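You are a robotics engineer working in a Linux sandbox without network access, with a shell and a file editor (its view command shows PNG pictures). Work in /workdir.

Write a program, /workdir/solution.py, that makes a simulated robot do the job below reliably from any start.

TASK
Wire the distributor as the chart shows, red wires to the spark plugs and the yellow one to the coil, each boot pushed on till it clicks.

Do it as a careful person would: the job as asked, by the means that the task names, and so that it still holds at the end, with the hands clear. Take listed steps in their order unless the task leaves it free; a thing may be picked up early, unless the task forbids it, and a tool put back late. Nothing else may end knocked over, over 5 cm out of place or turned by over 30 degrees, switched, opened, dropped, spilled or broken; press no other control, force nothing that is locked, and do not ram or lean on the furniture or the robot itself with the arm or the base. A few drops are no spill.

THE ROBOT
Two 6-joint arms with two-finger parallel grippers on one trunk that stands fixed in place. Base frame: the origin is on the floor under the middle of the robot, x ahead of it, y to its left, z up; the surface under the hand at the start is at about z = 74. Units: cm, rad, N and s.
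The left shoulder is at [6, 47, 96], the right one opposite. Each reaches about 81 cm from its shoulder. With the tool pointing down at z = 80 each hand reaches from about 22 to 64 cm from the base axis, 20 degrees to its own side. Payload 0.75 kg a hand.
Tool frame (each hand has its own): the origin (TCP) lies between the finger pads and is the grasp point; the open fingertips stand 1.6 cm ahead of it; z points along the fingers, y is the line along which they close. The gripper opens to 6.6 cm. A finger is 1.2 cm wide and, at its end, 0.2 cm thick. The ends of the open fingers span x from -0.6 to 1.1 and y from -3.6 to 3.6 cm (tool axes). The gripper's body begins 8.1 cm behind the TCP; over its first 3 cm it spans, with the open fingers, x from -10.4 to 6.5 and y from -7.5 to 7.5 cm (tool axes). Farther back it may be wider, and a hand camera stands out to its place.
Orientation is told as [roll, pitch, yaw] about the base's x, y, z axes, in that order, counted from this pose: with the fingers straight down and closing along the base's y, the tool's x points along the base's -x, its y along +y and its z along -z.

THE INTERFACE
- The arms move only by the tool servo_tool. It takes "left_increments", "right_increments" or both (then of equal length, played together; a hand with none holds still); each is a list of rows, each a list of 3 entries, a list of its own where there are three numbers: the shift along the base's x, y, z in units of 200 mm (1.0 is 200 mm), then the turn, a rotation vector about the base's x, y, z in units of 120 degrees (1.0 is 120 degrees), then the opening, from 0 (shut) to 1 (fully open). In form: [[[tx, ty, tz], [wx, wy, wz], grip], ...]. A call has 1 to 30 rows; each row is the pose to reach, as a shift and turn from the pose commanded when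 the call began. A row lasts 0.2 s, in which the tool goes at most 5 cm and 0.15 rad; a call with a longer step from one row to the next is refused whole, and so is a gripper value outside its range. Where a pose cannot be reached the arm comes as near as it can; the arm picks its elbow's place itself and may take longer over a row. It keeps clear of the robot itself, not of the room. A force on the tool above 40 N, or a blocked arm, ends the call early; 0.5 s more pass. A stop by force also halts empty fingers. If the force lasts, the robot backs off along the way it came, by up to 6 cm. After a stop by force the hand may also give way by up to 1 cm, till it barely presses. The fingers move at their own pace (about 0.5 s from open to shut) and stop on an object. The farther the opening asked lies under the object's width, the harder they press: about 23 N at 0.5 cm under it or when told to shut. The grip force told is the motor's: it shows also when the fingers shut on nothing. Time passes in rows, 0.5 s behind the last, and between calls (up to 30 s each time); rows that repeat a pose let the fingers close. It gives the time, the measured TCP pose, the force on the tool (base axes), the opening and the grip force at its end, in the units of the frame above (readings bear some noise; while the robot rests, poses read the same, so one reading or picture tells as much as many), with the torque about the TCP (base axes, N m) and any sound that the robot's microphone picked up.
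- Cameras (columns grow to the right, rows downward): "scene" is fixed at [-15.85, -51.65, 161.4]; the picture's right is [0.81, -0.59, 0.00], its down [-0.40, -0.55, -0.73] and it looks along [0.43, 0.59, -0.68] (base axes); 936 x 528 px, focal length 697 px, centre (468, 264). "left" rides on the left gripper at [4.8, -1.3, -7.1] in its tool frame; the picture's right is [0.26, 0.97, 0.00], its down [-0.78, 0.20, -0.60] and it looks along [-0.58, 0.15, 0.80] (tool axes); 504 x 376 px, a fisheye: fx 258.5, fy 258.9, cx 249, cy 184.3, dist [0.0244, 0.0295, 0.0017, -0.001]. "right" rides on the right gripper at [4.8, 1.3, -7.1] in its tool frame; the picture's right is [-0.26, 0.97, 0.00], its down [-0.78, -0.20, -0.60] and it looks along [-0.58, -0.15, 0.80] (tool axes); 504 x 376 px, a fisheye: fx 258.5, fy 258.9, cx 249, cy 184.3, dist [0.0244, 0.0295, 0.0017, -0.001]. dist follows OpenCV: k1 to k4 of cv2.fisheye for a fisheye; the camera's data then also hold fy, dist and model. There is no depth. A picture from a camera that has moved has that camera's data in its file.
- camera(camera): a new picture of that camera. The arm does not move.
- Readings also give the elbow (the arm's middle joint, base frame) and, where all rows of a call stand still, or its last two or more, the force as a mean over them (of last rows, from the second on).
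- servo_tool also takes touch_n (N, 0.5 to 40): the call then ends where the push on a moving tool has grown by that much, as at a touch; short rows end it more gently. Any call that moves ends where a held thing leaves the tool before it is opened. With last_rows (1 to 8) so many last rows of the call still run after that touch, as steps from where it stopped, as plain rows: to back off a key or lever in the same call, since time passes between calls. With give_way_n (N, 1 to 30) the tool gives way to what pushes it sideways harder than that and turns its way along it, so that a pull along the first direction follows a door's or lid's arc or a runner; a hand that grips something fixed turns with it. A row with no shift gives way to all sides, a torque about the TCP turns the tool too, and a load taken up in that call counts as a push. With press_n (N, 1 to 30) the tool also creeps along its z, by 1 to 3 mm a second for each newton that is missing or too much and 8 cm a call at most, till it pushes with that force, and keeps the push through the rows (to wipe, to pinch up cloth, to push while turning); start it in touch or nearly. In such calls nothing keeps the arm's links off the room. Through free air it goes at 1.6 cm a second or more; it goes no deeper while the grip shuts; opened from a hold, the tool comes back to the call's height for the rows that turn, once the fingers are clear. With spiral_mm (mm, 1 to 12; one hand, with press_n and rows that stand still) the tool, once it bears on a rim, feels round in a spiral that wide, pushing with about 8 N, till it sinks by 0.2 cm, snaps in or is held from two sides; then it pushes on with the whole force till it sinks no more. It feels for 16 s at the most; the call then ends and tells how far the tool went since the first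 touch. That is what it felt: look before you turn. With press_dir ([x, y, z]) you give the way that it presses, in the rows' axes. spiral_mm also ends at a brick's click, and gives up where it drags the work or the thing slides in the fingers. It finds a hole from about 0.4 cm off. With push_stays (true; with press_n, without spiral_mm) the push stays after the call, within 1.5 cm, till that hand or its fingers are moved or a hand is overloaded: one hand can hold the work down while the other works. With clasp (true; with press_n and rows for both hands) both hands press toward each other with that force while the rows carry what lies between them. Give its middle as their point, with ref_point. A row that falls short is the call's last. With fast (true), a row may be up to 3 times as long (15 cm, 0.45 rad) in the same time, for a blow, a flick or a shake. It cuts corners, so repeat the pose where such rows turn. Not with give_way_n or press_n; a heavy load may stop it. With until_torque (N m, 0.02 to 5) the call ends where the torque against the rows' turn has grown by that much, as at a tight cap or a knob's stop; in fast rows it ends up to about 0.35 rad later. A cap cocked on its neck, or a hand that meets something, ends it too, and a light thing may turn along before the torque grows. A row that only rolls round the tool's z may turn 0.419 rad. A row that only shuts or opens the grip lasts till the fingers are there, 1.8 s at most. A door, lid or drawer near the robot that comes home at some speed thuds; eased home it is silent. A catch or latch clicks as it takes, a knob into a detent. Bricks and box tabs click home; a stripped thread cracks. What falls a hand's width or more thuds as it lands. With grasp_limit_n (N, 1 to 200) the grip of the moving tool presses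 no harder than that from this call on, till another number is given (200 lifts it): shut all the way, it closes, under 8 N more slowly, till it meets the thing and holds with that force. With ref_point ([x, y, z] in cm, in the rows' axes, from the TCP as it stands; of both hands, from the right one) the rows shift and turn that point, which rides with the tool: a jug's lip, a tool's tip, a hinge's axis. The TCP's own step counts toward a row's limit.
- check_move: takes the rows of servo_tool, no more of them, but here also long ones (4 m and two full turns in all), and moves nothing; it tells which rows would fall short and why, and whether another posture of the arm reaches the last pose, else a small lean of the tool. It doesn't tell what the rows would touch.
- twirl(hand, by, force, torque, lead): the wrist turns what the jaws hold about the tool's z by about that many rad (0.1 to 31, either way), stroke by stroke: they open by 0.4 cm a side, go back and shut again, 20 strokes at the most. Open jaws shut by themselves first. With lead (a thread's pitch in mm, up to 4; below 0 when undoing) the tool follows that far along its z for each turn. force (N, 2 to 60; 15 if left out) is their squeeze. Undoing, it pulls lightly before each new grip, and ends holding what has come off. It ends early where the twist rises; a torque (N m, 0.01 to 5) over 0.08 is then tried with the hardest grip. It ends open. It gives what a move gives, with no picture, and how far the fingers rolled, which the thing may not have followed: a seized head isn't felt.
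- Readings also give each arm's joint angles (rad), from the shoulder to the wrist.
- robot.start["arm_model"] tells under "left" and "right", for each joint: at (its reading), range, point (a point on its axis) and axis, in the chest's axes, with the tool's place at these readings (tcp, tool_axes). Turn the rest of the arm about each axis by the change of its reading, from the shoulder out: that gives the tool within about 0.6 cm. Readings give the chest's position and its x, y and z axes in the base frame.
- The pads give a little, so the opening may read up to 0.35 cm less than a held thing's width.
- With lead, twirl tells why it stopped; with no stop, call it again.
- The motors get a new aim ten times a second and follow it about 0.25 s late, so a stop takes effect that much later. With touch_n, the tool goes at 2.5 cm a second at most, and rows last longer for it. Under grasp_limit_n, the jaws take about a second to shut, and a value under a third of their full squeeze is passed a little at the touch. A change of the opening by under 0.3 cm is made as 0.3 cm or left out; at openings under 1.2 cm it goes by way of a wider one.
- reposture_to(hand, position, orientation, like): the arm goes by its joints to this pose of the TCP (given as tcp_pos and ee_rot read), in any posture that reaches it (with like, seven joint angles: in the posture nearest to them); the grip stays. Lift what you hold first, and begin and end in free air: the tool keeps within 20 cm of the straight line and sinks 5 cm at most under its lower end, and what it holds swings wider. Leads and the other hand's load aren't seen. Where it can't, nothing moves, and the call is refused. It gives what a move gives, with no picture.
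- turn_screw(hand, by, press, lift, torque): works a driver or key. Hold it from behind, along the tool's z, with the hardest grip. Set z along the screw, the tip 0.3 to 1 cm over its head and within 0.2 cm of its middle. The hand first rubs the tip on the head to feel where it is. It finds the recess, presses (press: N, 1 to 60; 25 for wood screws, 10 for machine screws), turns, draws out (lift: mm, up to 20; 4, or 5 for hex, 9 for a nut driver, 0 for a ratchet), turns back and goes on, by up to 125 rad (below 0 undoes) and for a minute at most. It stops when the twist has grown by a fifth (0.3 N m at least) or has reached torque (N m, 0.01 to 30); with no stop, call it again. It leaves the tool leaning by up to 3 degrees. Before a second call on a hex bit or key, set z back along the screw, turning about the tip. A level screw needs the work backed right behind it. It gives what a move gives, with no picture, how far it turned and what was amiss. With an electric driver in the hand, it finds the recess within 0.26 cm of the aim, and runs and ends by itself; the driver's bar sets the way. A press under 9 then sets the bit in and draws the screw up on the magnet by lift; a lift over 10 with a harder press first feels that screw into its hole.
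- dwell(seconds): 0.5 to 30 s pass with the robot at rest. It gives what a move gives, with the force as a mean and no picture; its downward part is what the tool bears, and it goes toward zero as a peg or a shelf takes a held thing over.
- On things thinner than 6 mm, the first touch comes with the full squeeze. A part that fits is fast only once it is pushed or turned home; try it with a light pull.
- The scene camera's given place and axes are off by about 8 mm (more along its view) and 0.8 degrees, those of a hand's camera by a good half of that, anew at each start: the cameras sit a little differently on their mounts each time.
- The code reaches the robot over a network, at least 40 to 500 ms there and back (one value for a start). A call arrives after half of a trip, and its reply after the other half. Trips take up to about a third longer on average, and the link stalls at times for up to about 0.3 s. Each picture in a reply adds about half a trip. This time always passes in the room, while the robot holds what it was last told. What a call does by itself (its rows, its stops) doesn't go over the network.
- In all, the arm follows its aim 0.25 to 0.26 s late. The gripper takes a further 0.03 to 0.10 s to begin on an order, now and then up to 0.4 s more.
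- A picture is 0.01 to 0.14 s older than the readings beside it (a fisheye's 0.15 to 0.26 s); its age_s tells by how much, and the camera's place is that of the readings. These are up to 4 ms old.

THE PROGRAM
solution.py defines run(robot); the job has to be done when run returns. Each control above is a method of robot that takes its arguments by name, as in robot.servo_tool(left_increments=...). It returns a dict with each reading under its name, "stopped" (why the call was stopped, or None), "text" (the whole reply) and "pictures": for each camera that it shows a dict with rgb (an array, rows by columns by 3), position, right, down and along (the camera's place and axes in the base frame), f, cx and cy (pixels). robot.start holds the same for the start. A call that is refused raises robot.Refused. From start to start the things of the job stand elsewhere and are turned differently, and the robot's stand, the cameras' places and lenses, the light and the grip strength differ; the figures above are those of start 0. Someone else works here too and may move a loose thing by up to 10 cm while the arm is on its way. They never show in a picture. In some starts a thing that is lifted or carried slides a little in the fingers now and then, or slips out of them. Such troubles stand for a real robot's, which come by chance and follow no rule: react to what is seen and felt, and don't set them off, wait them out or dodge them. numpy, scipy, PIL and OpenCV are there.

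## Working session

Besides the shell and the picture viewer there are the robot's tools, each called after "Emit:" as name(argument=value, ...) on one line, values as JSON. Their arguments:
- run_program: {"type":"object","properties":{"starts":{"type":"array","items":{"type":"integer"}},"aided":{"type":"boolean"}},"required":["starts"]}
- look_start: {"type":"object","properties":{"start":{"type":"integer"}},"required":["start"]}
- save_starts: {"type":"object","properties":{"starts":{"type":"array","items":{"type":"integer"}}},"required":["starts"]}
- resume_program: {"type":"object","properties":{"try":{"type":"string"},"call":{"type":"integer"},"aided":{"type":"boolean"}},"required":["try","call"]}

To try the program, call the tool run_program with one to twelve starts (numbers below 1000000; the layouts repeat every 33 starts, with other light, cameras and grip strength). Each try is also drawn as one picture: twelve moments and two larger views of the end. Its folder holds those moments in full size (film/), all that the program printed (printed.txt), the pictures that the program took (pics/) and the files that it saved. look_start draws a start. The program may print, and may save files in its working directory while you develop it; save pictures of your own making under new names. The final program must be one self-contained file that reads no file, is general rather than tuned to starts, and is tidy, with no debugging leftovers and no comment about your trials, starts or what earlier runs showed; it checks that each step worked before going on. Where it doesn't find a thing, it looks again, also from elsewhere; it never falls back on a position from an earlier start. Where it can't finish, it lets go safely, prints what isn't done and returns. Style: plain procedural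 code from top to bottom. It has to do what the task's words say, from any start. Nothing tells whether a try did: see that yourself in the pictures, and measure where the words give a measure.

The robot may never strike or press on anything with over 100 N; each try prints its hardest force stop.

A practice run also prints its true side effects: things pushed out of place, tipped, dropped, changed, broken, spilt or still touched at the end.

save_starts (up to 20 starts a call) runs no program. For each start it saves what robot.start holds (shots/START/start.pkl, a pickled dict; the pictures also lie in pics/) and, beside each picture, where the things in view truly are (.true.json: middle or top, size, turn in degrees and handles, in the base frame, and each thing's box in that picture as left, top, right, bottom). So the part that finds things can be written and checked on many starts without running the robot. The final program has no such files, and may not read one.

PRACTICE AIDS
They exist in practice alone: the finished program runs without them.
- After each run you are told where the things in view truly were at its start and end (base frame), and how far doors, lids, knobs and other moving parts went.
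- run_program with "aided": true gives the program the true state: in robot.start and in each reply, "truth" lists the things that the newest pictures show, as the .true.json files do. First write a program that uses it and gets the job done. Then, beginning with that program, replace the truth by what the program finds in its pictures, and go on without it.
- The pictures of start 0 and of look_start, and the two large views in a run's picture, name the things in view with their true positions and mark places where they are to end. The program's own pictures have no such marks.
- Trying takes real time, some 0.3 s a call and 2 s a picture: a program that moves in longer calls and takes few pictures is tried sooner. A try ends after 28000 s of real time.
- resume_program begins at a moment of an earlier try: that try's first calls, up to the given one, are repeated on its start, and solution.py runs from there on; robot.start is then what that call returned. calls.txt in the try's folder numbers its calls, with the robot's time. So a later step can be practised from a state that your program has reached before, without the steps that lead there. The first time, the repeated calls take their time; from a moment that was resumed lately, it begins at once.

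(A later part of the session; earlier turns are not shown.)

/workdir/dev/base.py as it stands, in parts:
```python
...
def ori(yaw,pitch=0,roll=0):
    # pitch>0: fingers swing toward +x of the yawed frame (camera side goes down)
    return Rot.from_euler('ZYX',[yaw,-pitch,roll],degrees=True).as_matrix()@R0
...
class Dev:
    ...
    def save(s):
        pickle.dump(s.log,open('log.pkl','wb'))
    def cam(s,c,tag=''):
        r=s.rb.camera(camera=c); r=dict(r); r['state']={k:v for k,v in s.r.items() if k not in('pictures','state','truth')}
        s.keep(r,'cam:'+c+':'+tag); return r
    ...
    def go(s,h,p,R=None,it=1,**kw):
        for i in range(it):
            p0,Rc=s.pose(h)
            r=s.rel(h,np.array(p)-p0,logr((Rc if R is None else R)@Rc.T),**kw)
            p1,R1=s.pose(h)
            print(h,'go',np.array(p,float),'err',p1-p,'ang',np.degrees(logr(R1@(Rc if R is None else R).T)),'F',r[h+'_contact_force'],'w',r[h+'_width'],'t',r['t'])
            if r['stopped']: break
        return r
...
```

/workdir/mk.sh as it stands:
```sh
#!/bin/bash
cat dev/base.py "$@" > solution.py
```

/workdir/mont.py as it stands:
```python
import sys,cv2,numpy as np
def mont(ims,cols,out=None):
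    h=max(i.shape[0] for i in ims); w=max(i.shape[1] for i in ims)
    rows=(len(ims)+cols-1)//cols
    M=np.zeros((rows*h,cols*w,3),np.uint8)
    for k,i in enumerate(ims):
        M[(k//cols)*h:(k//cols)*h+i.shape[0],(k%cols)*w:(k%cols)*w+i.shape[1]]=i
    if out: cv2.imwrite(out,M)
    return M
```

Emit:
run_program(starts=[0], aided=true)

```text
start 0: the program ran to its end; ended at 24 s after 32 calls; force stops 1, the hardest at 40 N; side effects: ign wire2 b is still touched; picture: runs/003_start0/film.png
truly, at the start (base frame, cm): red plug wire middle [40.1, 42.0, 74.4]; red boot middle [25.4, 38.8, 74.9], turned -87.0 degrees; red boot middle [55.1, 40.3, 74.9], turned -87.0 degrees; red plug wire middle [39.0, 47.4, 74.4]; red boot middle [24.4, 43.7, 74.9], turned -85.0 degrees; red boot middle [54.1, 46.2, 74.9], turned -85.0 degrees; red plug wire middle [35.9, 53.3, 74.4]; red boot middle [21.3, 49.6, 74.9], turned -85.0 degrees; red boot middle [51.0, 52.2, 74.9], turned -85.0 degrees; red plug wire middle [48.5, -12.7, 75.0]; red boot middle [33.6, -14.8, 74.9], turned -74.0 degrees; red boot middle [62.3, -6.6, 74.9], turned -75.0 degrees; yellow coil wire middle [41.5, -17.2, 74.4]; yellow boot middle [26.5, -18.5, 74.9], turned -76.0 degrees; yellow boot middle [55.3, -11.2, 74.9], turned -76.0 degrees; wiring chart middle [71.9, 42.2, 87.3], turned -88.0 degrees
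truly, at the end (base frame, cm): red plug wire middle [40.1, 42.0, 74.4]; red boot middle [25.4, 38.8, 74.9], turned -87.0 degrees; red boot middle [55.1, 40.3, 74.9], turned -87.0 degrees; red plug wire middle [27.1, 39.6, 111.7]; red boot middle [16.6, 39.7, 101.3], turned -107.0 degrees; red boot middle [39.4, 36.5, 113.0], turned -87.0 degrees; red plug wire middle [35.9, 53.3, 74.4]; red boot middle [21.3, 49.6, 74.9], turned -85.0 degrees; red boot middle [51.0, 52.2, 74.9], turned -85.0 degrees; red plug wire middle [48.5, -12.7, 75.0]; red boot middle [33.6, -14.8, 74.9], turned -74.0 degrees; red boot middle [62.3, -6.6, 74.9], turned -75.0 degrees; yellow coil wire middle [41.5, -17.2, 74.4]; yellow boot middle [26.5, -18.5, 74.9], turned -76.0 degrees; yellow boot middle [55.3, -11.2, 74.9], turned -76.0 degrees; float middle [40.0, -77.5, 75.4], turned -90.0 degrees
6.02]
chest axes: [[1.0, 0.0, 0.0], [0.0, 1.0, 0.0], [0.0, 0.0, 1.0]] 1.189807653427124
left go [54.1 46.2 84.9] err [-0.54  0.12  0.35] ang [-0.34 -0.11 -0.1 ] F [-11.3, 0.7, 3.6] w 3.61 t 6.0
left go [54.1 46.2 84.9] err [-0.09  0.17 -0.11] ang [ 0.03 -0.31  0.61] F [-10.5, 1.4, 2.9] w 3.61 t 7.0
left go [54.1 46.2 78.9] err [ 0.44 -0.13  0.5 ] ang [-0.04 -0.72 -0.47] F [1.6, -0.6, 5.4] w 3.61 t 8.5
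left go [54.1 46.2 78.9] err [ 0.08 -0.04  0.05] ang [-0.08 -0.2   0.04] F [2.9, -1.5, 4.2] w 3.61 t 9.5
left go [54.1 46.2 75.7] err [-0.1   0.04  0.41] ang [ 0.2  -0.    0.73] F [-12.5, -1.0, 17.0] w 3.61 t 11.2
left go [54.1 46.2 75.7] err [0.   0.01 0.36] ang [ 0.18 -0.29  0.36] F [-18.0, -2.5, 23.2] w 3.65 t 12.2
STOP stopped in row 1 (left hand): the force on the tool passed its limit at 40 N (the readings are from after the stop); the commanded pose is now the measured one
t: 13.3
left_tcp_pos: [54.24, 45.67, 76.13]
left_ee_rot: [0.0, -0.532, 0.07]
left_contact_force: [-0.3, -3.2, 2.0]
left_mean force: [-18.51, -2.17, 24.67]
left_ft_torque: [0.13, 0.17, 0.11]
left_width: 2.58
left_gripper_force: 0.0
left_joint angles: [0.054, 0.569, 0.0, 1.97, -0.702, 0.098, 0.806]
left_elbow: [27.21, 45.9, 118.08]
right_tcp_pos: [39.61, -47.12, 103.65]
right_ee_rot: [-0.005, 0.007, 0.002]
right_contact_force: [-0.4, -0.1, -0.5]
right_mean force: [-0.1, 0.21, -0.46]
right_ft_torque: [0.05, 0.04, 0.03]
right_width: 6.61
right_gripper_force: 0.0
right_joint angles: [-0.002, -0.068, 0.0, 1.73, -0.005, 1.489, -0.003]
right_elbow: [9.89, -47.01, 126.3]
left joints allow a turn about the tool's z of: [4.014, -2.269]
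chest position: [-0.01, -0.01, 96.01]
chest axes: [[1.0, 0.0, 0.0002], [0.0, 1.0, 0.0002], [-0.0002, -0.0002, 1.0]]
stops so far: 1, the hardest at 40 N
stopped in row 1 (left hand): the force on the tool passed its limit at 40 N (the readings are from after the stop); the commanded pose is now the measured one
left go [52.1 46.2 84.9] err [-0.08  0.09 -0.8 ] ang [ 0.18  0.8  -0.16] F [12.1, -1.2, -7.0] w 1.75 t 15.1
left go [42.1 41.2 99.9] err [0.39 0.19 0.01] ang [0.59 0.14 0.33] F [1.3, 0.7, -8.5] w 1.75 t 17.6
left go [ 40.1  36.2 112.9] err [ 0.21 -0.27  0.64] ang [ 0.16 -0.7  -0.07] F [-2.8, 2.6, -7.8] w 1.75 t 19.6
left go [ 40.1  36.2 112.9] err [-0.07  0.18  0.53] ang [-0.04 -0.81  0.25] F [-15.2, 2.6, -10.1] w 1.75 t 22.3
left go [ 40.1  36.2 104.9] err [-0.03  0.13  8.25] ang [  3.19 -39.36   0.77] F [-4.9, 0.9, -0.5] w 1.75 t 23.4
16.604283094406128
```

```bash
cd /workdir; ls runs/003_start0 runs/003_start0/*/; head -60 runs/003_start0/printed.txt; cat runs/003_start0/calls.txt | cut -c1-150 | head
```

```text
runs/003_start0:
calls.txt
film
film.png
log.pkl
pics
printed.txt
solution.py

runs/003_start0/film/:
00_0s.png
01_0s.png
02_6s.png
03_7s.png
04_12s.png
05_12s.png
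06_15s.png
07_18s.png
08_20s.png
09_23s.png
10_24s.png
11_24s.png

runs/003_start0/pics/:
000_left.json
000_left.png
000_right.json
000_right.png
000_scene.json
000_scene.png
001_scene.json
001_scene.png
008_left.json
008_left.png
009_scene.json
009_scene.png
012_left.json
012_left.png
016_left.json
016_left.png
017_scene.json
017_scene.png
019_left.json
019_left.png
021_left.json
021_left.png
022_scene.json
022_scene.png
024_left.json
024_left.png
025_scene.json
025_scene.png
027_left.json
027_left.png
028_scene.json
028_scene.png
030_left.json
030_left.png
031_scene.json
031_scene.png
033_left.json
033_left.png
034_scene.json
034_scene.png
/workdir/runs/003_start0 ['.link', 'solution.py', 'printed.txt', 'pics'] True
dict_keys(['stopped', 'text', 'taken', 'truth', 'pictures', 'state']) taken 0.5666439533233643
left go [ 35.  42. 100.] err [ 0.01 -0.26 -0.34] ang [ 0.12  0.63 -0.12] F [11.8, -3.0, 3.4] w 6.61 t 1.3
left go [ 35.  42. 100.] err [ 0.    0.07 -0.04] ang [ 0.    0.   -0.11] F [11.1, -3.0, 2.3] w 6.61 t 2.3
left go [ 35.  42. 100.] err [-0.01  0.08 -0.05] ang [ 0.    0.   -0.11] F [9.3, -2.0, 2.0] w 6.61 t 3.4
dict_keys(['stopped', 'text', 't', 'left_tcp_pos', 'left_ee_rot', 'left_contact_force', 'left_ft_torque', 'left_width', 'left_gripper_force', 'left_joint angles', 'left_elbow', 'right_tcp_pos', 'right_ee_rot', 'right_contact_force', 'right_ft_torque', 'right_width', 'right_gripper_force', 'right_joint angles', 'right_elbow', "left joints allow a turn about the tool's z of", 'chest position', 'chest axes', 'truth', 'pictures']) dict_keys([]) t: 3.4
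left_tcp_pos: [34.99, 42.08, 99.95]
left_ee_rot: [0.0, 0.0, -0.002]
left_contact_force: [9.3, -2.0, 2.0]
left_ft_torque: [0.03, 0.2, 0.08]
left_width: 6.61
left_gripper_force: 0.1
left_joint angles: [0.169, -0.19, 0.0, 1.984, 0.0, 1.349, 0.168]
left_elbow: [6.2, 47.01, 126.59]
right_tcp_pos: [39.56, -47.13, 103.61]
right_ee_rot: [-0.003, 0.009, 0.002]
right_contact_force: [4.2, 0.1, 2.9]
right_ft_torque: [0.05, 0.26, 0.04]
right_width: 6.61
right_gripper_force: 0.1
right_joint angles: [-0.002, -0.068, 0.0, 1.731, -0.003, 1.489, -0.003]
right_elbow: [9.89, -47.01, 126.3]
left joints allow a turn about the tool's z of: [3.142, -2.793]
chest position: [-0.02, -0.0, 96.02]
chest axes: [[1.0, 0.0, 0.0], [0.0, 1.0, 0.0], [0.0, 0.0, 1.0]] 1.189807653427124
left go [54.1 46.2 84.9] err [-0.54  0.12  0.35] ang [-0.34 -0.11 -0.1 ] F [-11.3, 0.7, 3.6] w 3.61 t 6.0
left go [54.1 46.2 84.9] err [-0.09  0.17 -0.11] ang [ 0.03 -0.31  0.61] F [-10.5, 1.4, 2.9] w 3.61 t 7.0
left go [54.1 46.2 78.9] err [ 0.44 -0.13  0.5 ] ang [-0.04 -0.72 -0.47] F [1.6, -0.6, 5.4] w 3.61 t 8.5
left go [54.1 46.2 78.9] err [ 0.08 -0.04  0.05] ang [-0.08 -0.2   0.04] F [2.9, -1.5, 4.2] w 3.61 t 9.5
left go [54.1 46.2 75.7] err [-0.1   0.04  0.41] ang [ 0.2  -0.    0.73] F [-12.5, -1.0, 17.0] w 3.61 t 11.2
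left go [54.1 46.2 75.7] err [0.   0.01 0.36] ang [ 0.18 -0.29  0.36] F [-18.0, -2.5, 23.2] w 3.65 t 12.2
STOP stopped in row 1 (left hand): the force on the tool passed its limit at 40 N (the readings are from after the stop); the commanded pose is now the measured one
t: 13.3
left_tcp_pos: [54.24, 45.67, 76.13]
left_ee_rot: [0.0, -0.532, 0.07]
left_contact_force: [-0.3, -3.2, 2.0]
left_mean force: [-18.51, -2.17, 24.67]
left_ft_torque: [0.13, 0.17, 0.11]
left_width: 2.58
left_gripper_force: 0.0
left_joint angles: [0.054, 0.569, 0.0, 1.97, -0.702, 0.098, 0.806]
left_elbow: [27.21, 45.9, 118.08]
right_tcp_pos: [39.61, -47.12, 103.65]
right_ee_rot: [-0.005, 0.007, 0.002]
right_contact_force: [-0.4, -0.1, -0.5]
right_mean force: [-0.1, 0.21, -0.46]
right_ft_torque: [0.05, 0.04, 0.03]
right_width: 6.61
right_gripper_force: 0.0
right_joint angles: [-0.002, -0.068, 0.0, 1.73, -0.005, 1.489, -0.003]
right_elbow: [9.89, -47.01, 126.3]
left joints allow a turn about the tool's z of: [4.014, -2.269]
chest position: [-0.01, -0.01, 96.01]
chest axes: [[1.0, 0.0, 0.0002], [0.0, 1.0, 0.0002], [-0.0002, -0.0002, 1.0]]
stops so far: 1, the hardest at 40 N
stopped in row 1 (left hand): the force on the tool passed its limit at 40 N (the readings are from after the stop); the commanded pose is now the measured one
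left go [52.1 46.2 84.9] err [-0.08  0.09 -0.8 ] ang [ 0.18  0.8  -0.16] F [12.1, -1.2, -7.0] w 1.75 t 15.1
left go [42.1 41.2 99.9] err [0.39 0.19 0.01] ang [0.59 0.14 0.33] F [1.3, 0.7, -8.5] w 1.75 t 17.6
left go [ 40.1  36.2 112.9] err [ 0.21 -0.27  0.64] ang [ 0.16 -0.7  -0.07] F [-2.8, 2.6, -7.8] w 1.75 t 19.6
left go [ 40.1  36.2 112.9] err [-0.07  0.18  0.53] ang [-0.04 -0.81  0.25] F [-15.2, 2.6, -10.1] w 1.75 t 22.3
1 0.1 s camera
2 1.3 s servo_tool
3 2.3 s servo_tool
4 3.4 s servo_tool
5 6.0 s servo_tool
6 7.0 s servo_tool
7 7.1 s camera
8 7.2 s camera
9 8.5 s servo_tool
10 9.5 s servo_tool
```

View /workdir/runs/003_start0/film.png

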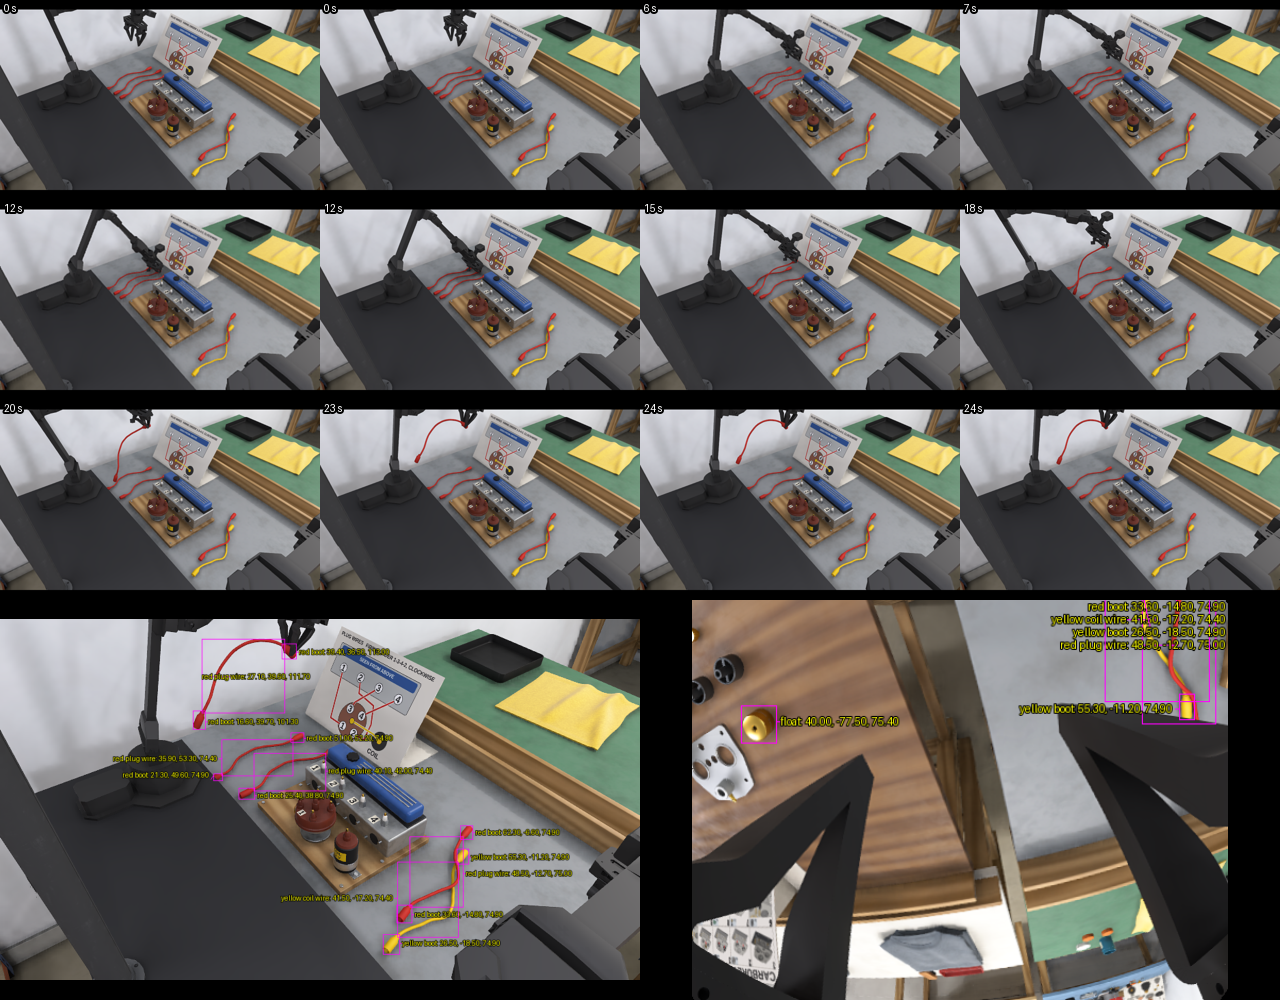

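```bash
cd /workdir; cat > show.py <<'E'
import sys,glob,os,cv2
from mont import *
# show.py run out cols scale ids...
run=sys.argv[1]; out=sys.argv[2]; cols=int(sys.argv[3]); sc=float(sys.argv[4])
d=glob.glob(f'runs/{run}*')[0]
fs=[]
for a in sys.argv[5:]:
    fs+=sorted(glob.glob(f'{d}/pics/*{a}*.png'))
ims=[]
for f in fs:
    im=cv2.imread(f); im=cv2.resize(im,None,fx=sc,fy=sc,interpolation=cv2.INTER_CUBIC if sc>1 else cv2.INTER_AREA)
    cv2.putText(im,os.path.basename(f)[:-4],(5,18),0,.55,(0,255,255),1); ims.append(im)
mont(ims,cols,f'v/{out}.png')
E
python3 show.py 003 a 3 1 008_l 012_l 016_l 019_l 021_l 030_l; python3 -c "
import pickle
L=pickle.load(open('runs/003_start0/log.pkl','rb'))
for tag,r in L:
    if tag.startswith('cam:left'):
        s=r['state']; T=r['truth']; T=T['things'] if isinstance(T,dict) else T
        print(s['left_tcp_pos'],s['left_ee_rot'],[(t['centre'],t['yaw'],t['tilt']) for t in T if 'boot' in t['name'] and abs(t['centre'][1]-s['left_tcp_pos'][1])<2 and abs(t['centre'][0]-s['left_tcp_pos'][0])<3])
print(L[-1][1]['truth']); print(L[-3][1]['text'])
"
```

```text
[54.01, 46.37, 84.79] [0.0, -0.529, 0.098] [([54.1, 46.2, 74.9], -85.0, 90)]
[54.18, 46.16, 78.95] [-0.002, -0.527, 0.089] [([54.1, 46.2, 74.9], -85.0, 90)]
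[54.1, 46.21, 76.06] [0.003, -0.529, 0.092] [([54.1, 46.2, 74.9], -85.0, 90)]
[54.24, 45.67, 76.13] [0.0, -0.532, 0.07] [([54.1, 46.5, 74.9], -83.0, 90)]
[52.02, 46.29, 84.1] [0.005, -0.51, 0.082] [([51.9, 46.7, 82.9], -85.0, 89)]
[42.49, 41.39, 99.91] [0.012, -0.522, 0.087] [([42.4, 41.7, 98.7], -85.0, 89)]
[40.31, 35.93, 113.54] [0.002, -0.536, 0.085] [([40.2, 36.2, 112.3], -86.0, 90)]
[40.03, 36.38, 113.43] [-0.002, 0.335, 0.091] [([39.3, 36.5, 113.2], -87.0, 41)]
[40.07, 36.33, 113.15] [-0.009, 0.358, 0.095] [([39.4, 36.5, 113.0], -87.0, 39)]
[{'name': 'red plug wire', 'centre': [40.1, 42.0, 74.4], 'corners': [[27.3, 38.9, 74.9], [27.3, 38.9, 74.9], [53.2, 40.2, 74.9], [53.2, 40.2, 74.9]], 'top_z': 74.9}, {'name': 'red boot', 'centre': [25.4, 38.8, 74.9], 'size': [1.8, 1.8, 4.2], 'yaw': -87.0, 'tilt': 90, 'foot_top_z': [74.0, 75.8]}, {'name': 'red boot', 'centre': [55.1, 40.3, 74.9], 'size': [1.8, 1.8, 4.2], 'yaw': -87.0, 'tilt': 90, 'foot_top_z': [74.0, 75.8]}, {'name': 'red plug wire', 'centre': [27.1, 39.6, 111.8], 'corners': [[17.3, 39.3, 103.2], [38.2, 36.4, 114.4], [38.2, 36.4, 114.4], [17.3, 39.3, 103.2]], 'top_z': 116.4}, {'name': 'red boot', 'centre': [16.5, 39.7, 101.5], 'size': [1.8, 1.8, 4.2], 'yaw': -107.0, 'tilt': 30, 'foot_top_z': [99.2, 103.9]}, {'name': 'red boot', 'centre': [39.4, 36.5, 113.0], 'size': [1.8, 1.8, 4.2], 'yaw': -87.0, 'tilt': 39, 'foot_top_z': [110.8, 115.2]}, {'name': 'red plug wire', 'centre': [35.9, 53.3, 74.4], 'corners': [[23.2, 49.7, 74.9], [23.2, 49.7, 74.9], [49.1, 52.0, 74.9], [49.1, 52.0, 74.9]], 'top_z': 74.9}, {'name': 'red boot', 'centre': [21.3, 49.6, 74.9], 'size': [1.8, 1.8, 4.2], 'yaw': -85.0, 'tilt': 90, 'foot_top_z': [74.0, 75.8]}, {'name': 'red boot', 'centre': [51.0, 52.2, 74.9], 'size': [1.8, 1.8, 4.2], 'yaw': -85.0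, 'tilt': 90, 'foot_top_z': [74.0, 75.8]}, {'name': 'red plug wire', 'centre': [48.5, -12.7, 75.0], 'corners': [[35.5, -14.2, 74.9], [35.5, -14.2, 74.9], [60.4, -7.1, 74.9], [60.4, -7.1, 74.9]], 'top_z': 75.7}, {'name': 'red boot', 'centre': [33.6, -14.8, 74.9], 'size': [1.8, 1.8, 4.2], 'yaw': -74.0, 'tilt': 90, 'foot_top_z': [74.0, 75.8]}, {'name': 'red boot', 'centre': [62.3, -6.6, 74.9], 'size': [1.8, 1.8, 4.2], 'yaw': -75.0, 'tilt': 90, 'foot_top_z': [74.0, 75.8]}, {'name': 'yellow coil wire', 'centre': [41.5, -17.2, 74.4], 'corners': [[28.3, -18.1, 74.9], [28.3, -18.1, 74.9], [53.5, -11.7, 74.9], [53.5, -11.7, 74.9]], 'top_z': 74.9}, {'name': 'yellow boot', 'centre': [26.5, -18.5, 74.9], 'size': [1.8, 1.8, 4.2], 'yaw': -76.0, 'tilt': 90, 'foot_top_z': [74.0, 75.8]}, {'name': 'yellow boot', 'centre': [55.3, -11.2, 74.9], 'size': [1.8, 1.8, 4.2], 'yaw': -76.0, 'tilt': 90, 'foot_top_z': [74.0, 75.8]}, {'name': 'float', 'centre': [40.0, -77.5, 75.4], 'size': [4.4, 4.2, 2.8], 'yaw': -90.0, 'tilt': 0, 'foot_top_z': [74.0, 76.8]}]
t: 23.4
left_tcp_pos: [40.07, 36.33, 113.15]
left_ee_rot: [-0.009, 0.358, 0.095]
left_contact_force: [-4.9, 0.9, -0.5]
left_ft_torque: [-0.02, -0.33, 0.05]
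left_width: 1.75
left_gripper_force: 23.0
left_joint angles: [0.236, 0.257, 0.0, 1.031, 0.15, 2.187, 0.396]
left_elbow: [19.0, 43.89, 123.5]
left hand out of reach, approached as far as the arm can: row 1 (row 1: joint 5 at its end (1 is at the shoulder); short by 0.9 cm and 0.087 rad)
right_tcp_pos: [39.62, -47.12, 103.66]
right_ee_rot: [-0.005, 0.007, 0.002]
right_contact_force: [-1.2, -0.4, 0.1]
right_ft_torque: [0.04, 0.01, 0.02]
right_width: 6.61
right_gripper_force: 0.0
right_joint angles: [0.0, -0.068, 0.0, 1.73, -0.005, 1.489, -0.003]
right_elbow: [9.89, -47.01, 126.3]
left joints allow a turn about the tool's z of: [3.316, -2.618]
chest position: [-0.0, -0.0, 96.01]
chest axes: [[1.0, 0.0, 0.0], [0.0, 1.0, 0.0], [0.0, 0.0, 1.0]]
stops so far: 1, the hardest at 40 N
```

View /workdir/v/a.png

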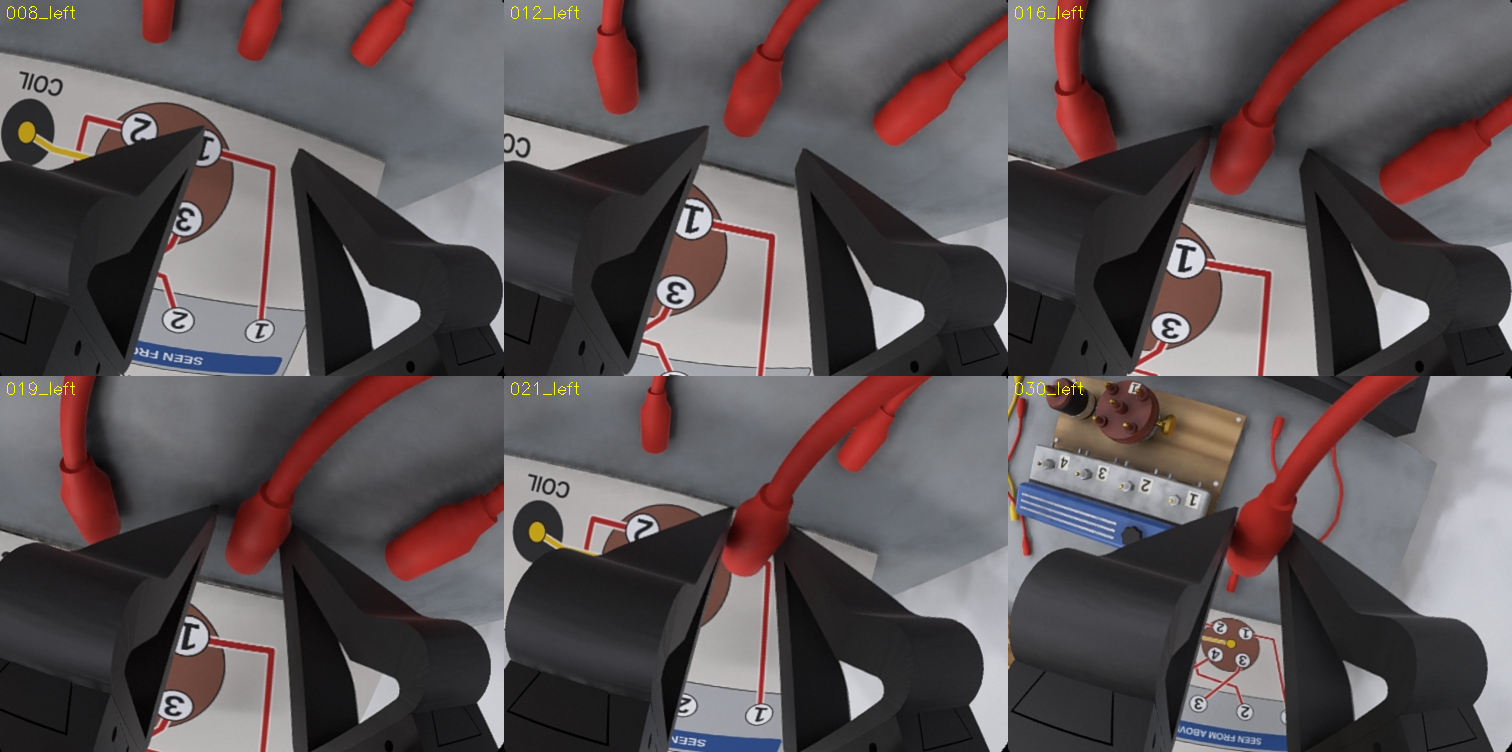

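```bash
cd /workdir; cat > dev/e2.py <<'E'
def run(robot):
    D=Dev(robot)
    D.cam('scene')
    for p,y,t in [([40,12,104],0,-15),([34,14,100],-20,0),([40,20,98],-30,0),([33,6,98],-30,0),([42,5,99],-40,-10),([28,10,96],-20,20),([31,22,93],-60,20),([38,28,92],-80,25),([46,16,99],-30,-15),([25,12,88],-30,45),([38,35,108],0,-25)]:
        D.go('left',p,ori(y,t),hold=3); D.cam('left'); 
    D.cam('scene')
    for p,y,t in [([38,-10,104],20,-10),([34,-2,100],40,0),([40,-10,94],80,20),([29,-6,94],50,20),([44,2,100],50,0),([36,-16,90],80,45)]:
        D.go('right',p,ori(y,t),hold=3); D.cam('right')
    D.go('right',[36,-10,110],ori(70,20),hold=3); D.go('right',[36,-5,110],ori(90,45),hold=3)
    D.go('left',[36,14,114],ori(0,0),hold=3,grip=.27); D.cam('right'); D.cam('scene')
    D.go('left',[36,14,114],ori(-90,0),hold=3); D.cam('right'); D.cam('scene')
    D.go('right',[36,-16,115],ori(90,45),hold=3); D.cam('right')
    D.go('left',[36,14,114],ori(0,0),hold=3); D.cam('right'); D.cam('scene')
    D.save()
E
./mk.sh dev/e2.py
```

```text
(no output)
```

Emit:
run_program(starts=[0], aided=true)

```text
start 0: the program ran to its end; ended at 64 s after 49 calls; force stops 0; side effects: none; picture: runs/004_start0/film.png
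truly, at the start (base frame, cm): red plug wire middle [40.1, 42.0, 74.4]; red boot middle [25.4, 38.8, 74.9], turned -87.0 degrees; red boot middle [55.1, 40.3, 74.9], turned -87.0 degrees; red plug wire middle [39.0, 47.4, 74.4]; red boot middle [24.4, 43.7, 74.9], turned -85.0 degrees; red boot middle [54.1, 46.2, 74.9], turned -85.0 degrees; red plug wire middle [35.9, 53.3, 74.4]; red boot middle [21.3, 49.6, 74.9], turned -85.0 degrees; red boot middle [51.0, 52.2, 74.9], turned -85.0 degrees; red plug wire middle [48.5, -12.7, 75.0]; red boot middle [33.6, -14.8, 74.9], turned -74.0 degrees; red boot middle [62.3, -6.6, 74.9], turned -75.0 degrees; yellow coil wire middle [41.5, -17.2, 74.4]; yellow boot middle [26.5, -18.5, 74.9], turned -76.0 degrees; yellow boot middle [55.3, -11.2, 74.9], turned -76.0 degrees; wiring chart middle [71.9, 42.2, 87.3], turned -88.0 degrees
truly, at the end (base frame, cm): red plug wire middle [40.1, 42.0, 74.4]; red boot middle [25.4, 38.8, 74.9], turned -87.0 degrees; red boot middle [55.1, 40.3, 74.9], turned -87.0 degrees; red plug wire middle [39.0, 47.4, 74.4]; red boot middle [24.4, 43.7, 74.9], turned -85.0 degrees; red boot middle [54.1, 46.2, 74.9], turned -85.0 degrees; red plug wire middle [35.9, 53.3, 74.4]; red boot middle [21.3, 49.6, 74.9], turned -85.0 degrees; red boot middle [51.0, 52.2, 74.9], turned -85.0 degrees; red plug wire middle [48.5, -12.7, 75.0]; red boot middle [33.6, -14.8, 74.9], turned -74.0 degrees; red boot middle [62.3, -6.6, 74.9], turned -75.0 degrees; yellow coil wire middle [41.5, -17.2, 74.4]; yellow boot middle [26.5, -18.5, 74.9], turned -76.0 degrees; yellow boot middle [55.3, -11.2, 74.9], turned -76.0 degrees
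left go [ 40.  12. 104.] err [ 0.17  0.24 -0.11] ang [ 0.5  -0.39  0.38] F [-17.6, 15.6, -9.9] w 6.61 t 3.3
left go [ 34.  14. 100.] err [ 0.06 -0.3  -0.97] ang [ 1.03  1.33 -0.  ] F [12.0, -12.1, 2.8] w 6.61 t 5.5
left go [40. 20. 98.] err [-0.34 -0.11  0.15] ang [-0.33  0.46 -0.59] F [8.7, -6.6, 0.1] w 6.61 t 7.4
left go [33.  6. 98.] err [0.1  0.42 0.82] ang [-1.15 -1.19  0.09] F [-8.6, 14.2, -4.2] w 6.61 t 9.9
left go [42.  5. 99.] err [-2.46  0.26 -0.63] ang [-0.67 -1.92  2.59] F [-7.2, 9.1, -2.2] w 6.61 t 11.5
left go [28. 10. 96.] err [ 0.21  0.04 -0.47] ang [ 0.75 -0.46 -0.25] F [6.7, -12.9, 0.2] w 6.61 t 14.1
left go [31. 22. 93.] err [-0.2  -0.25  0.76] ang [-1.32  1.47 -0.13] F [7.3, -8.5, -2.6] w 6.61 t 16.6
left go [38. 28. 92.] err [-0.37  0.19  0.32] ang [-0.88 -0.16  0.13] F [-11.0, 2.1, -0.9] w 6.61 t 18.7
left go [46. 16. 99.] err [ 1.14 -0.28 -0.59] ang [-0.57 -0.98 -0.37] F [-15.3, 11.4, -10.1] w 6.61 t 22.2
left go [25. 12. 88.] err [-0.58  0.43  0.54] ang [1.31 1.12 0.36] F [2.2, -6.5, 0.1] w 6.61 t 25.6
left go [ 38.  35. 108.] err [-0.21 -0.06  0.13] ang [ 0.11 -0.48  0.18] F [-13.6, 1.9, -9.0] w 6.61 t 29.1
right go [ 38. -10. 104.] err [ 0.23 -0.22 -0.06] ang [-0.2  -0.29 -0.47] F [-17.8, -19.4, -10.7] w 6.61 t 33.1
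right go [ 34.  -2. 100.] err [-0.06  0.01  0.34] ang [ 0.16 -0.01  0.11] F [3.3, 5.4, 6.6] w 6.61 t 35.3
right go [ 40. -10.  94.] err [-0.31  0.2  -1.87] ang [-1.37  1.78  0.4 ] F [11.5, 11.1, 0.1] w 6.61 t 38.0
right go [29. -6. 94.] err [ 0.53 -0.04  0.44] ang [-1.03 -1.59  0.07] F [7.3, 11.7, -2.3] w 6.61 t 40.4
right go [ 44.   2. 100.] err [-4.16 -2.09 -0.78] ang [ 4.22 -3.79 -0.33] F [-9.6, -11.7, -3.7] w 6.61 t 42.2
right go [ 36. -16.  90.] err [-0.06 -0.11 -0.41] ang [0.05 1.31 0.19] F [9.4, 8.7, -4.5] w 6.61 t 45.3
right go [ 36. -10. 110.] err [ 0.12 -0.16  0.8 ] ang [ 0.43 -0.84  0.69] F [-10.8, -12.0, -10.5] w 6.61 t 48.2
right go [ 36.  -5. 110.] err [-0.01  0.44 -0.41] ang [-0.48  0.45 -0.06] F [6.8, 7.2, 5.5] w 6.61 t 50.4
left go [ 36.  14. 114.] err [ 0.17 -0.17 -0.2 ] ang [ 0.17  0.29 -0.29] F [-12.9, 15.7, -14.4] w 1.82 t 53.2
left go [ 36.  14. 114.] err [-0.01 -0.14 -0.08] ang [0.05 1.09 0.33] F [-9.6, 9.8, -10.3] w 1.82 t 57.5
right go [ 36. -16. 115.] err [ 0.64  0.13 -0.36] ang [ 0.09  0.36 -0.2 ] F [11.9, 9.1, 5.1] w 6.61 t 59.9
left go [ 36.  14. 114.] err [ 0.01  0.04 -0.08] ang [ 1.38  0.11 -0.23] F [-11.2, 13.4, -14.2] w 1.82 t 64.1
```

```bash
cd /workdir; ls runs/004*/pics | grep png | tr '\n' ' '; python3 show.py 004 a 4 1 0[0-3][0-9]_left 0[0-4][0-9]_right
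```

```text
000_left.png 000_right.png 000_scene.png 001_scene.png 003_left.png 006_left.png 008_left.png 010_left.png 013_left.png 015_left.png 018_left.png 020_left.png 023_left.png 025_left.png 028_left.png 029_scene.png 031_right.png 034_right.png 036_right.png 039_right.png 041_right.png 043_right.png 048_right.png 050_scene.png 052_right.png 053_scene.png 055_right.png 058_right.png 059_scene.png 
```

View /workdir/v/a.png

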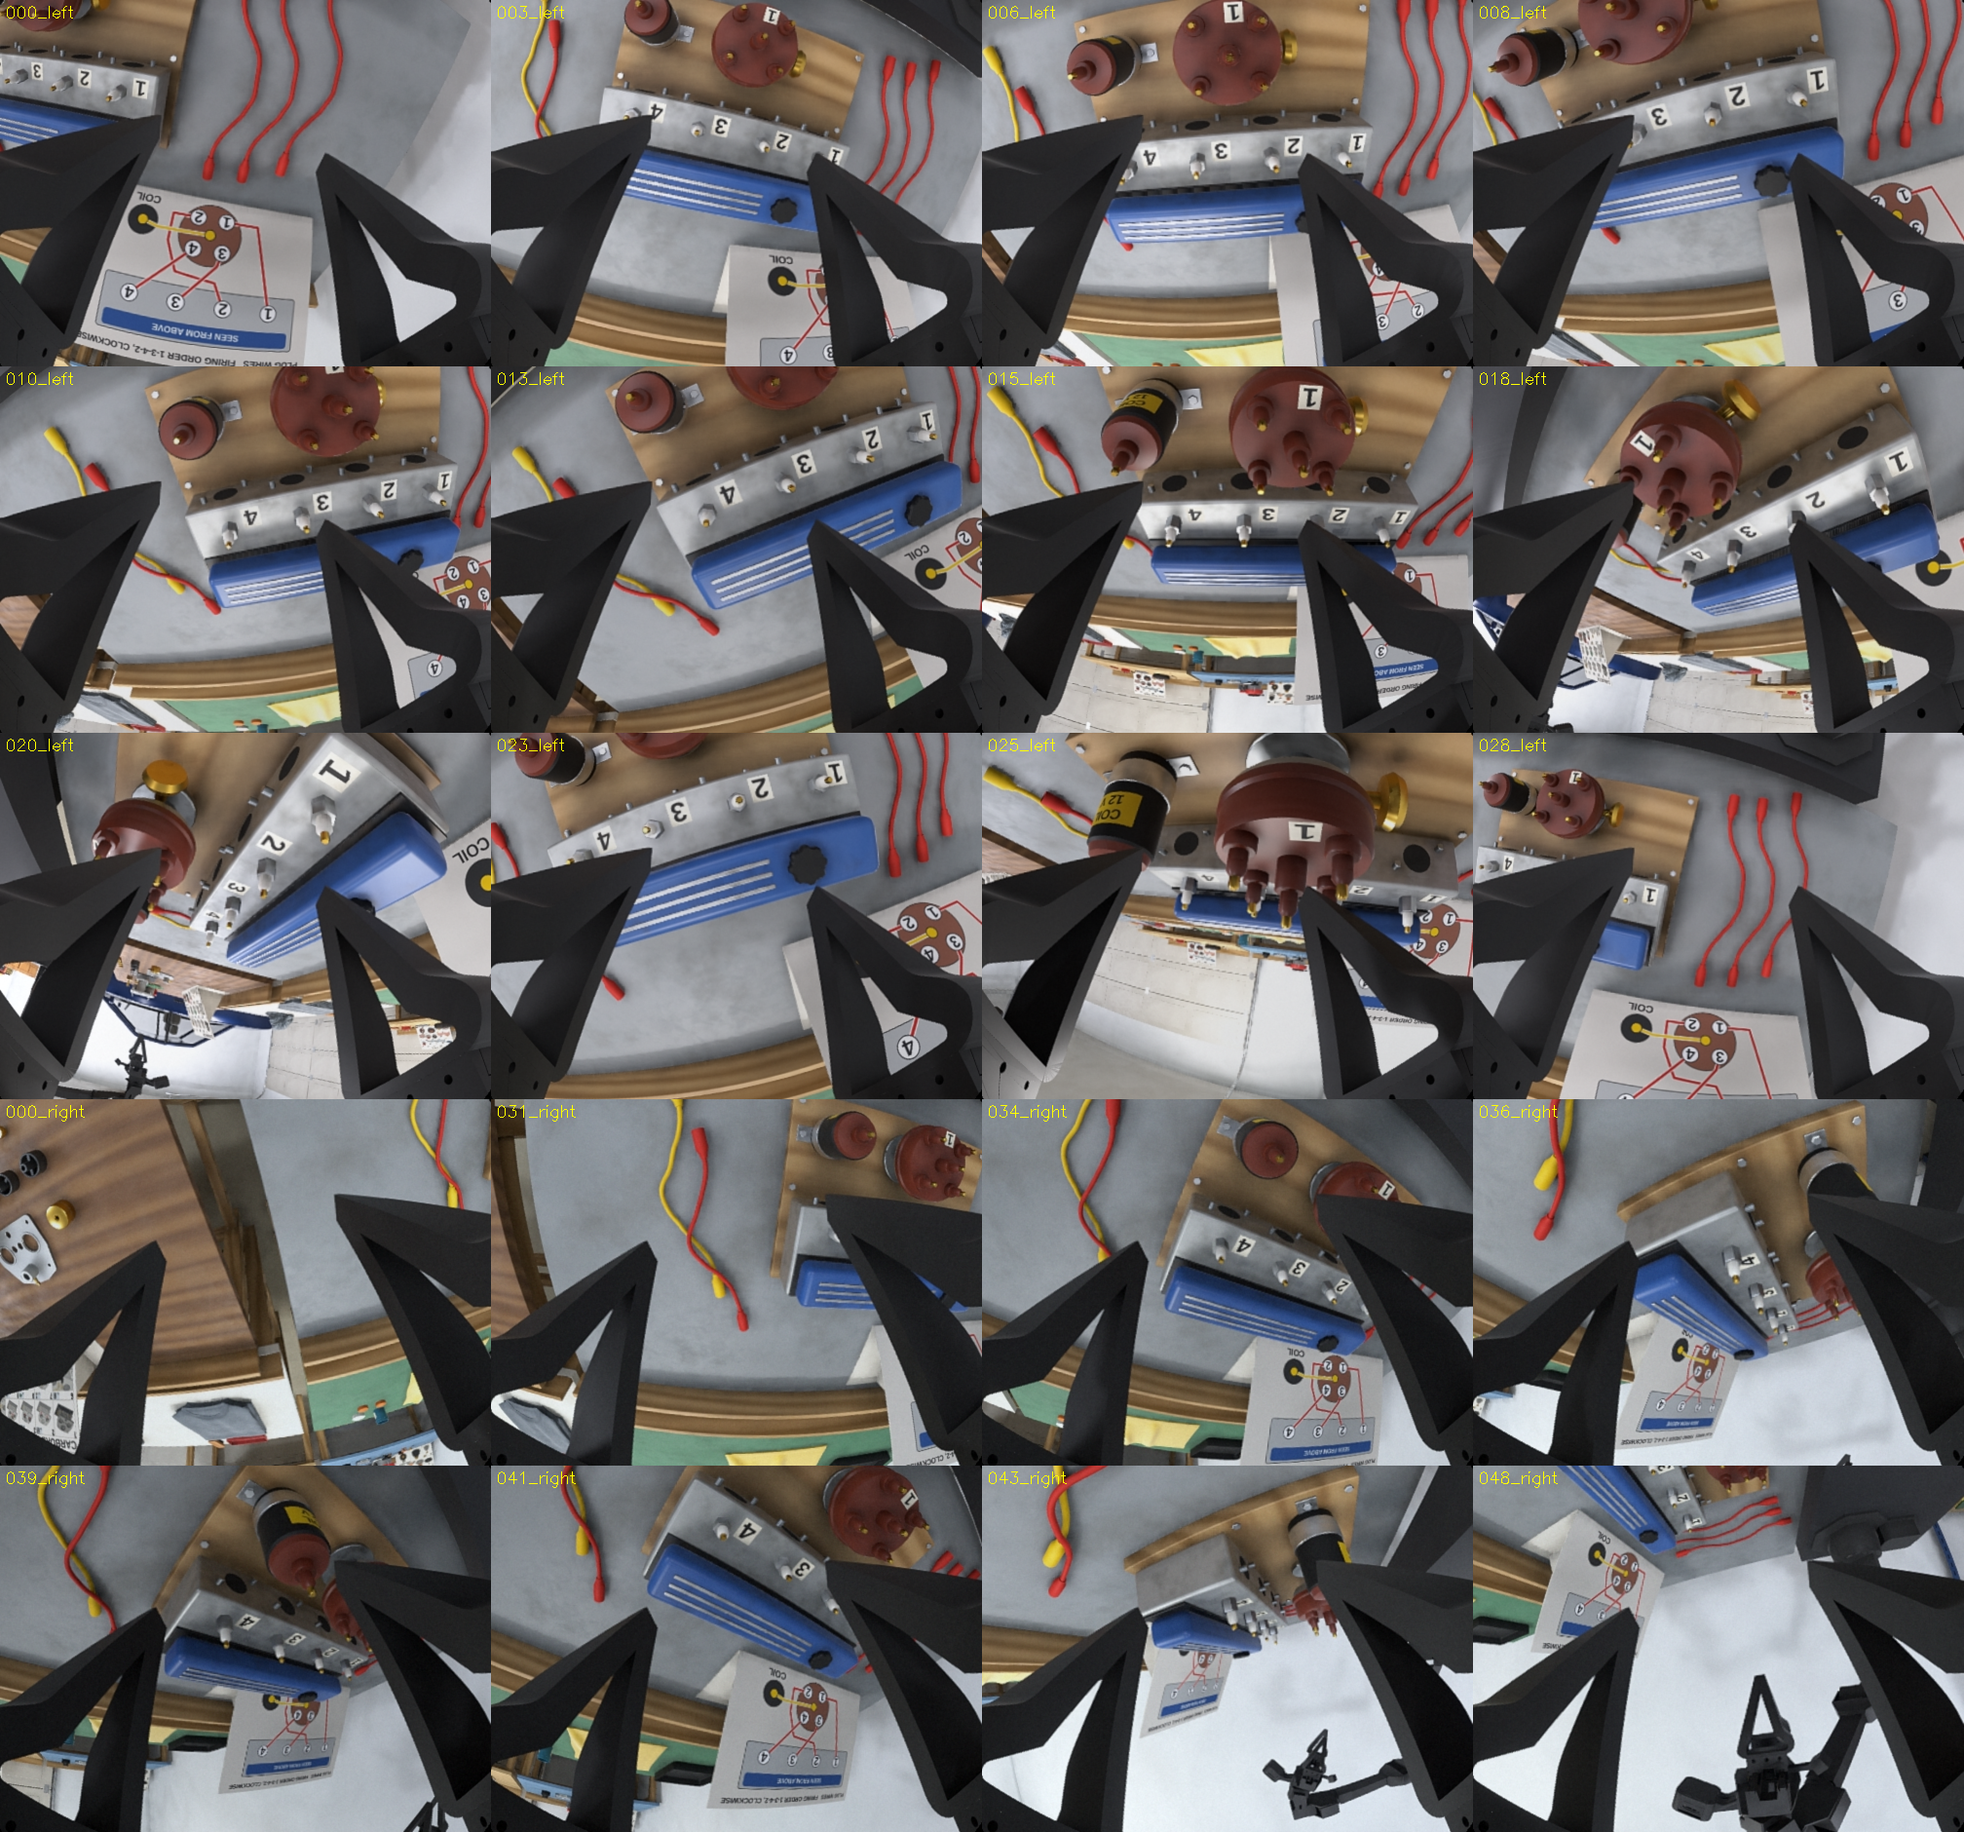

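```bash
cd /workdir; python3 -c "
from mont import *
d='runs/004_start0/pics/'
ims=[cv2.resize(cv2.imread(d+f+'.png')[::-1,::-1][:250,100:400],None,fx=2.2,fy=2.2,interpolation=cv2.INTER_CUBIC) for f in ['048_right','052_right','058_right']]
ims=[np.uint8(255*(i/255.)**.6) for i in ims]
ims+=[np.uint8(255*(cv2.resize(cv2.imread(d+f+'.png')[0:250,380:680],None,fx=2.2,fy=2.2,interpolation=cv2.INTER_CUBIC)/255.)**.6) for f in ['050_scene','053_scene','059_scene']]
mont(ims,3,'v/a.png')"
```

```text
(no output)
```

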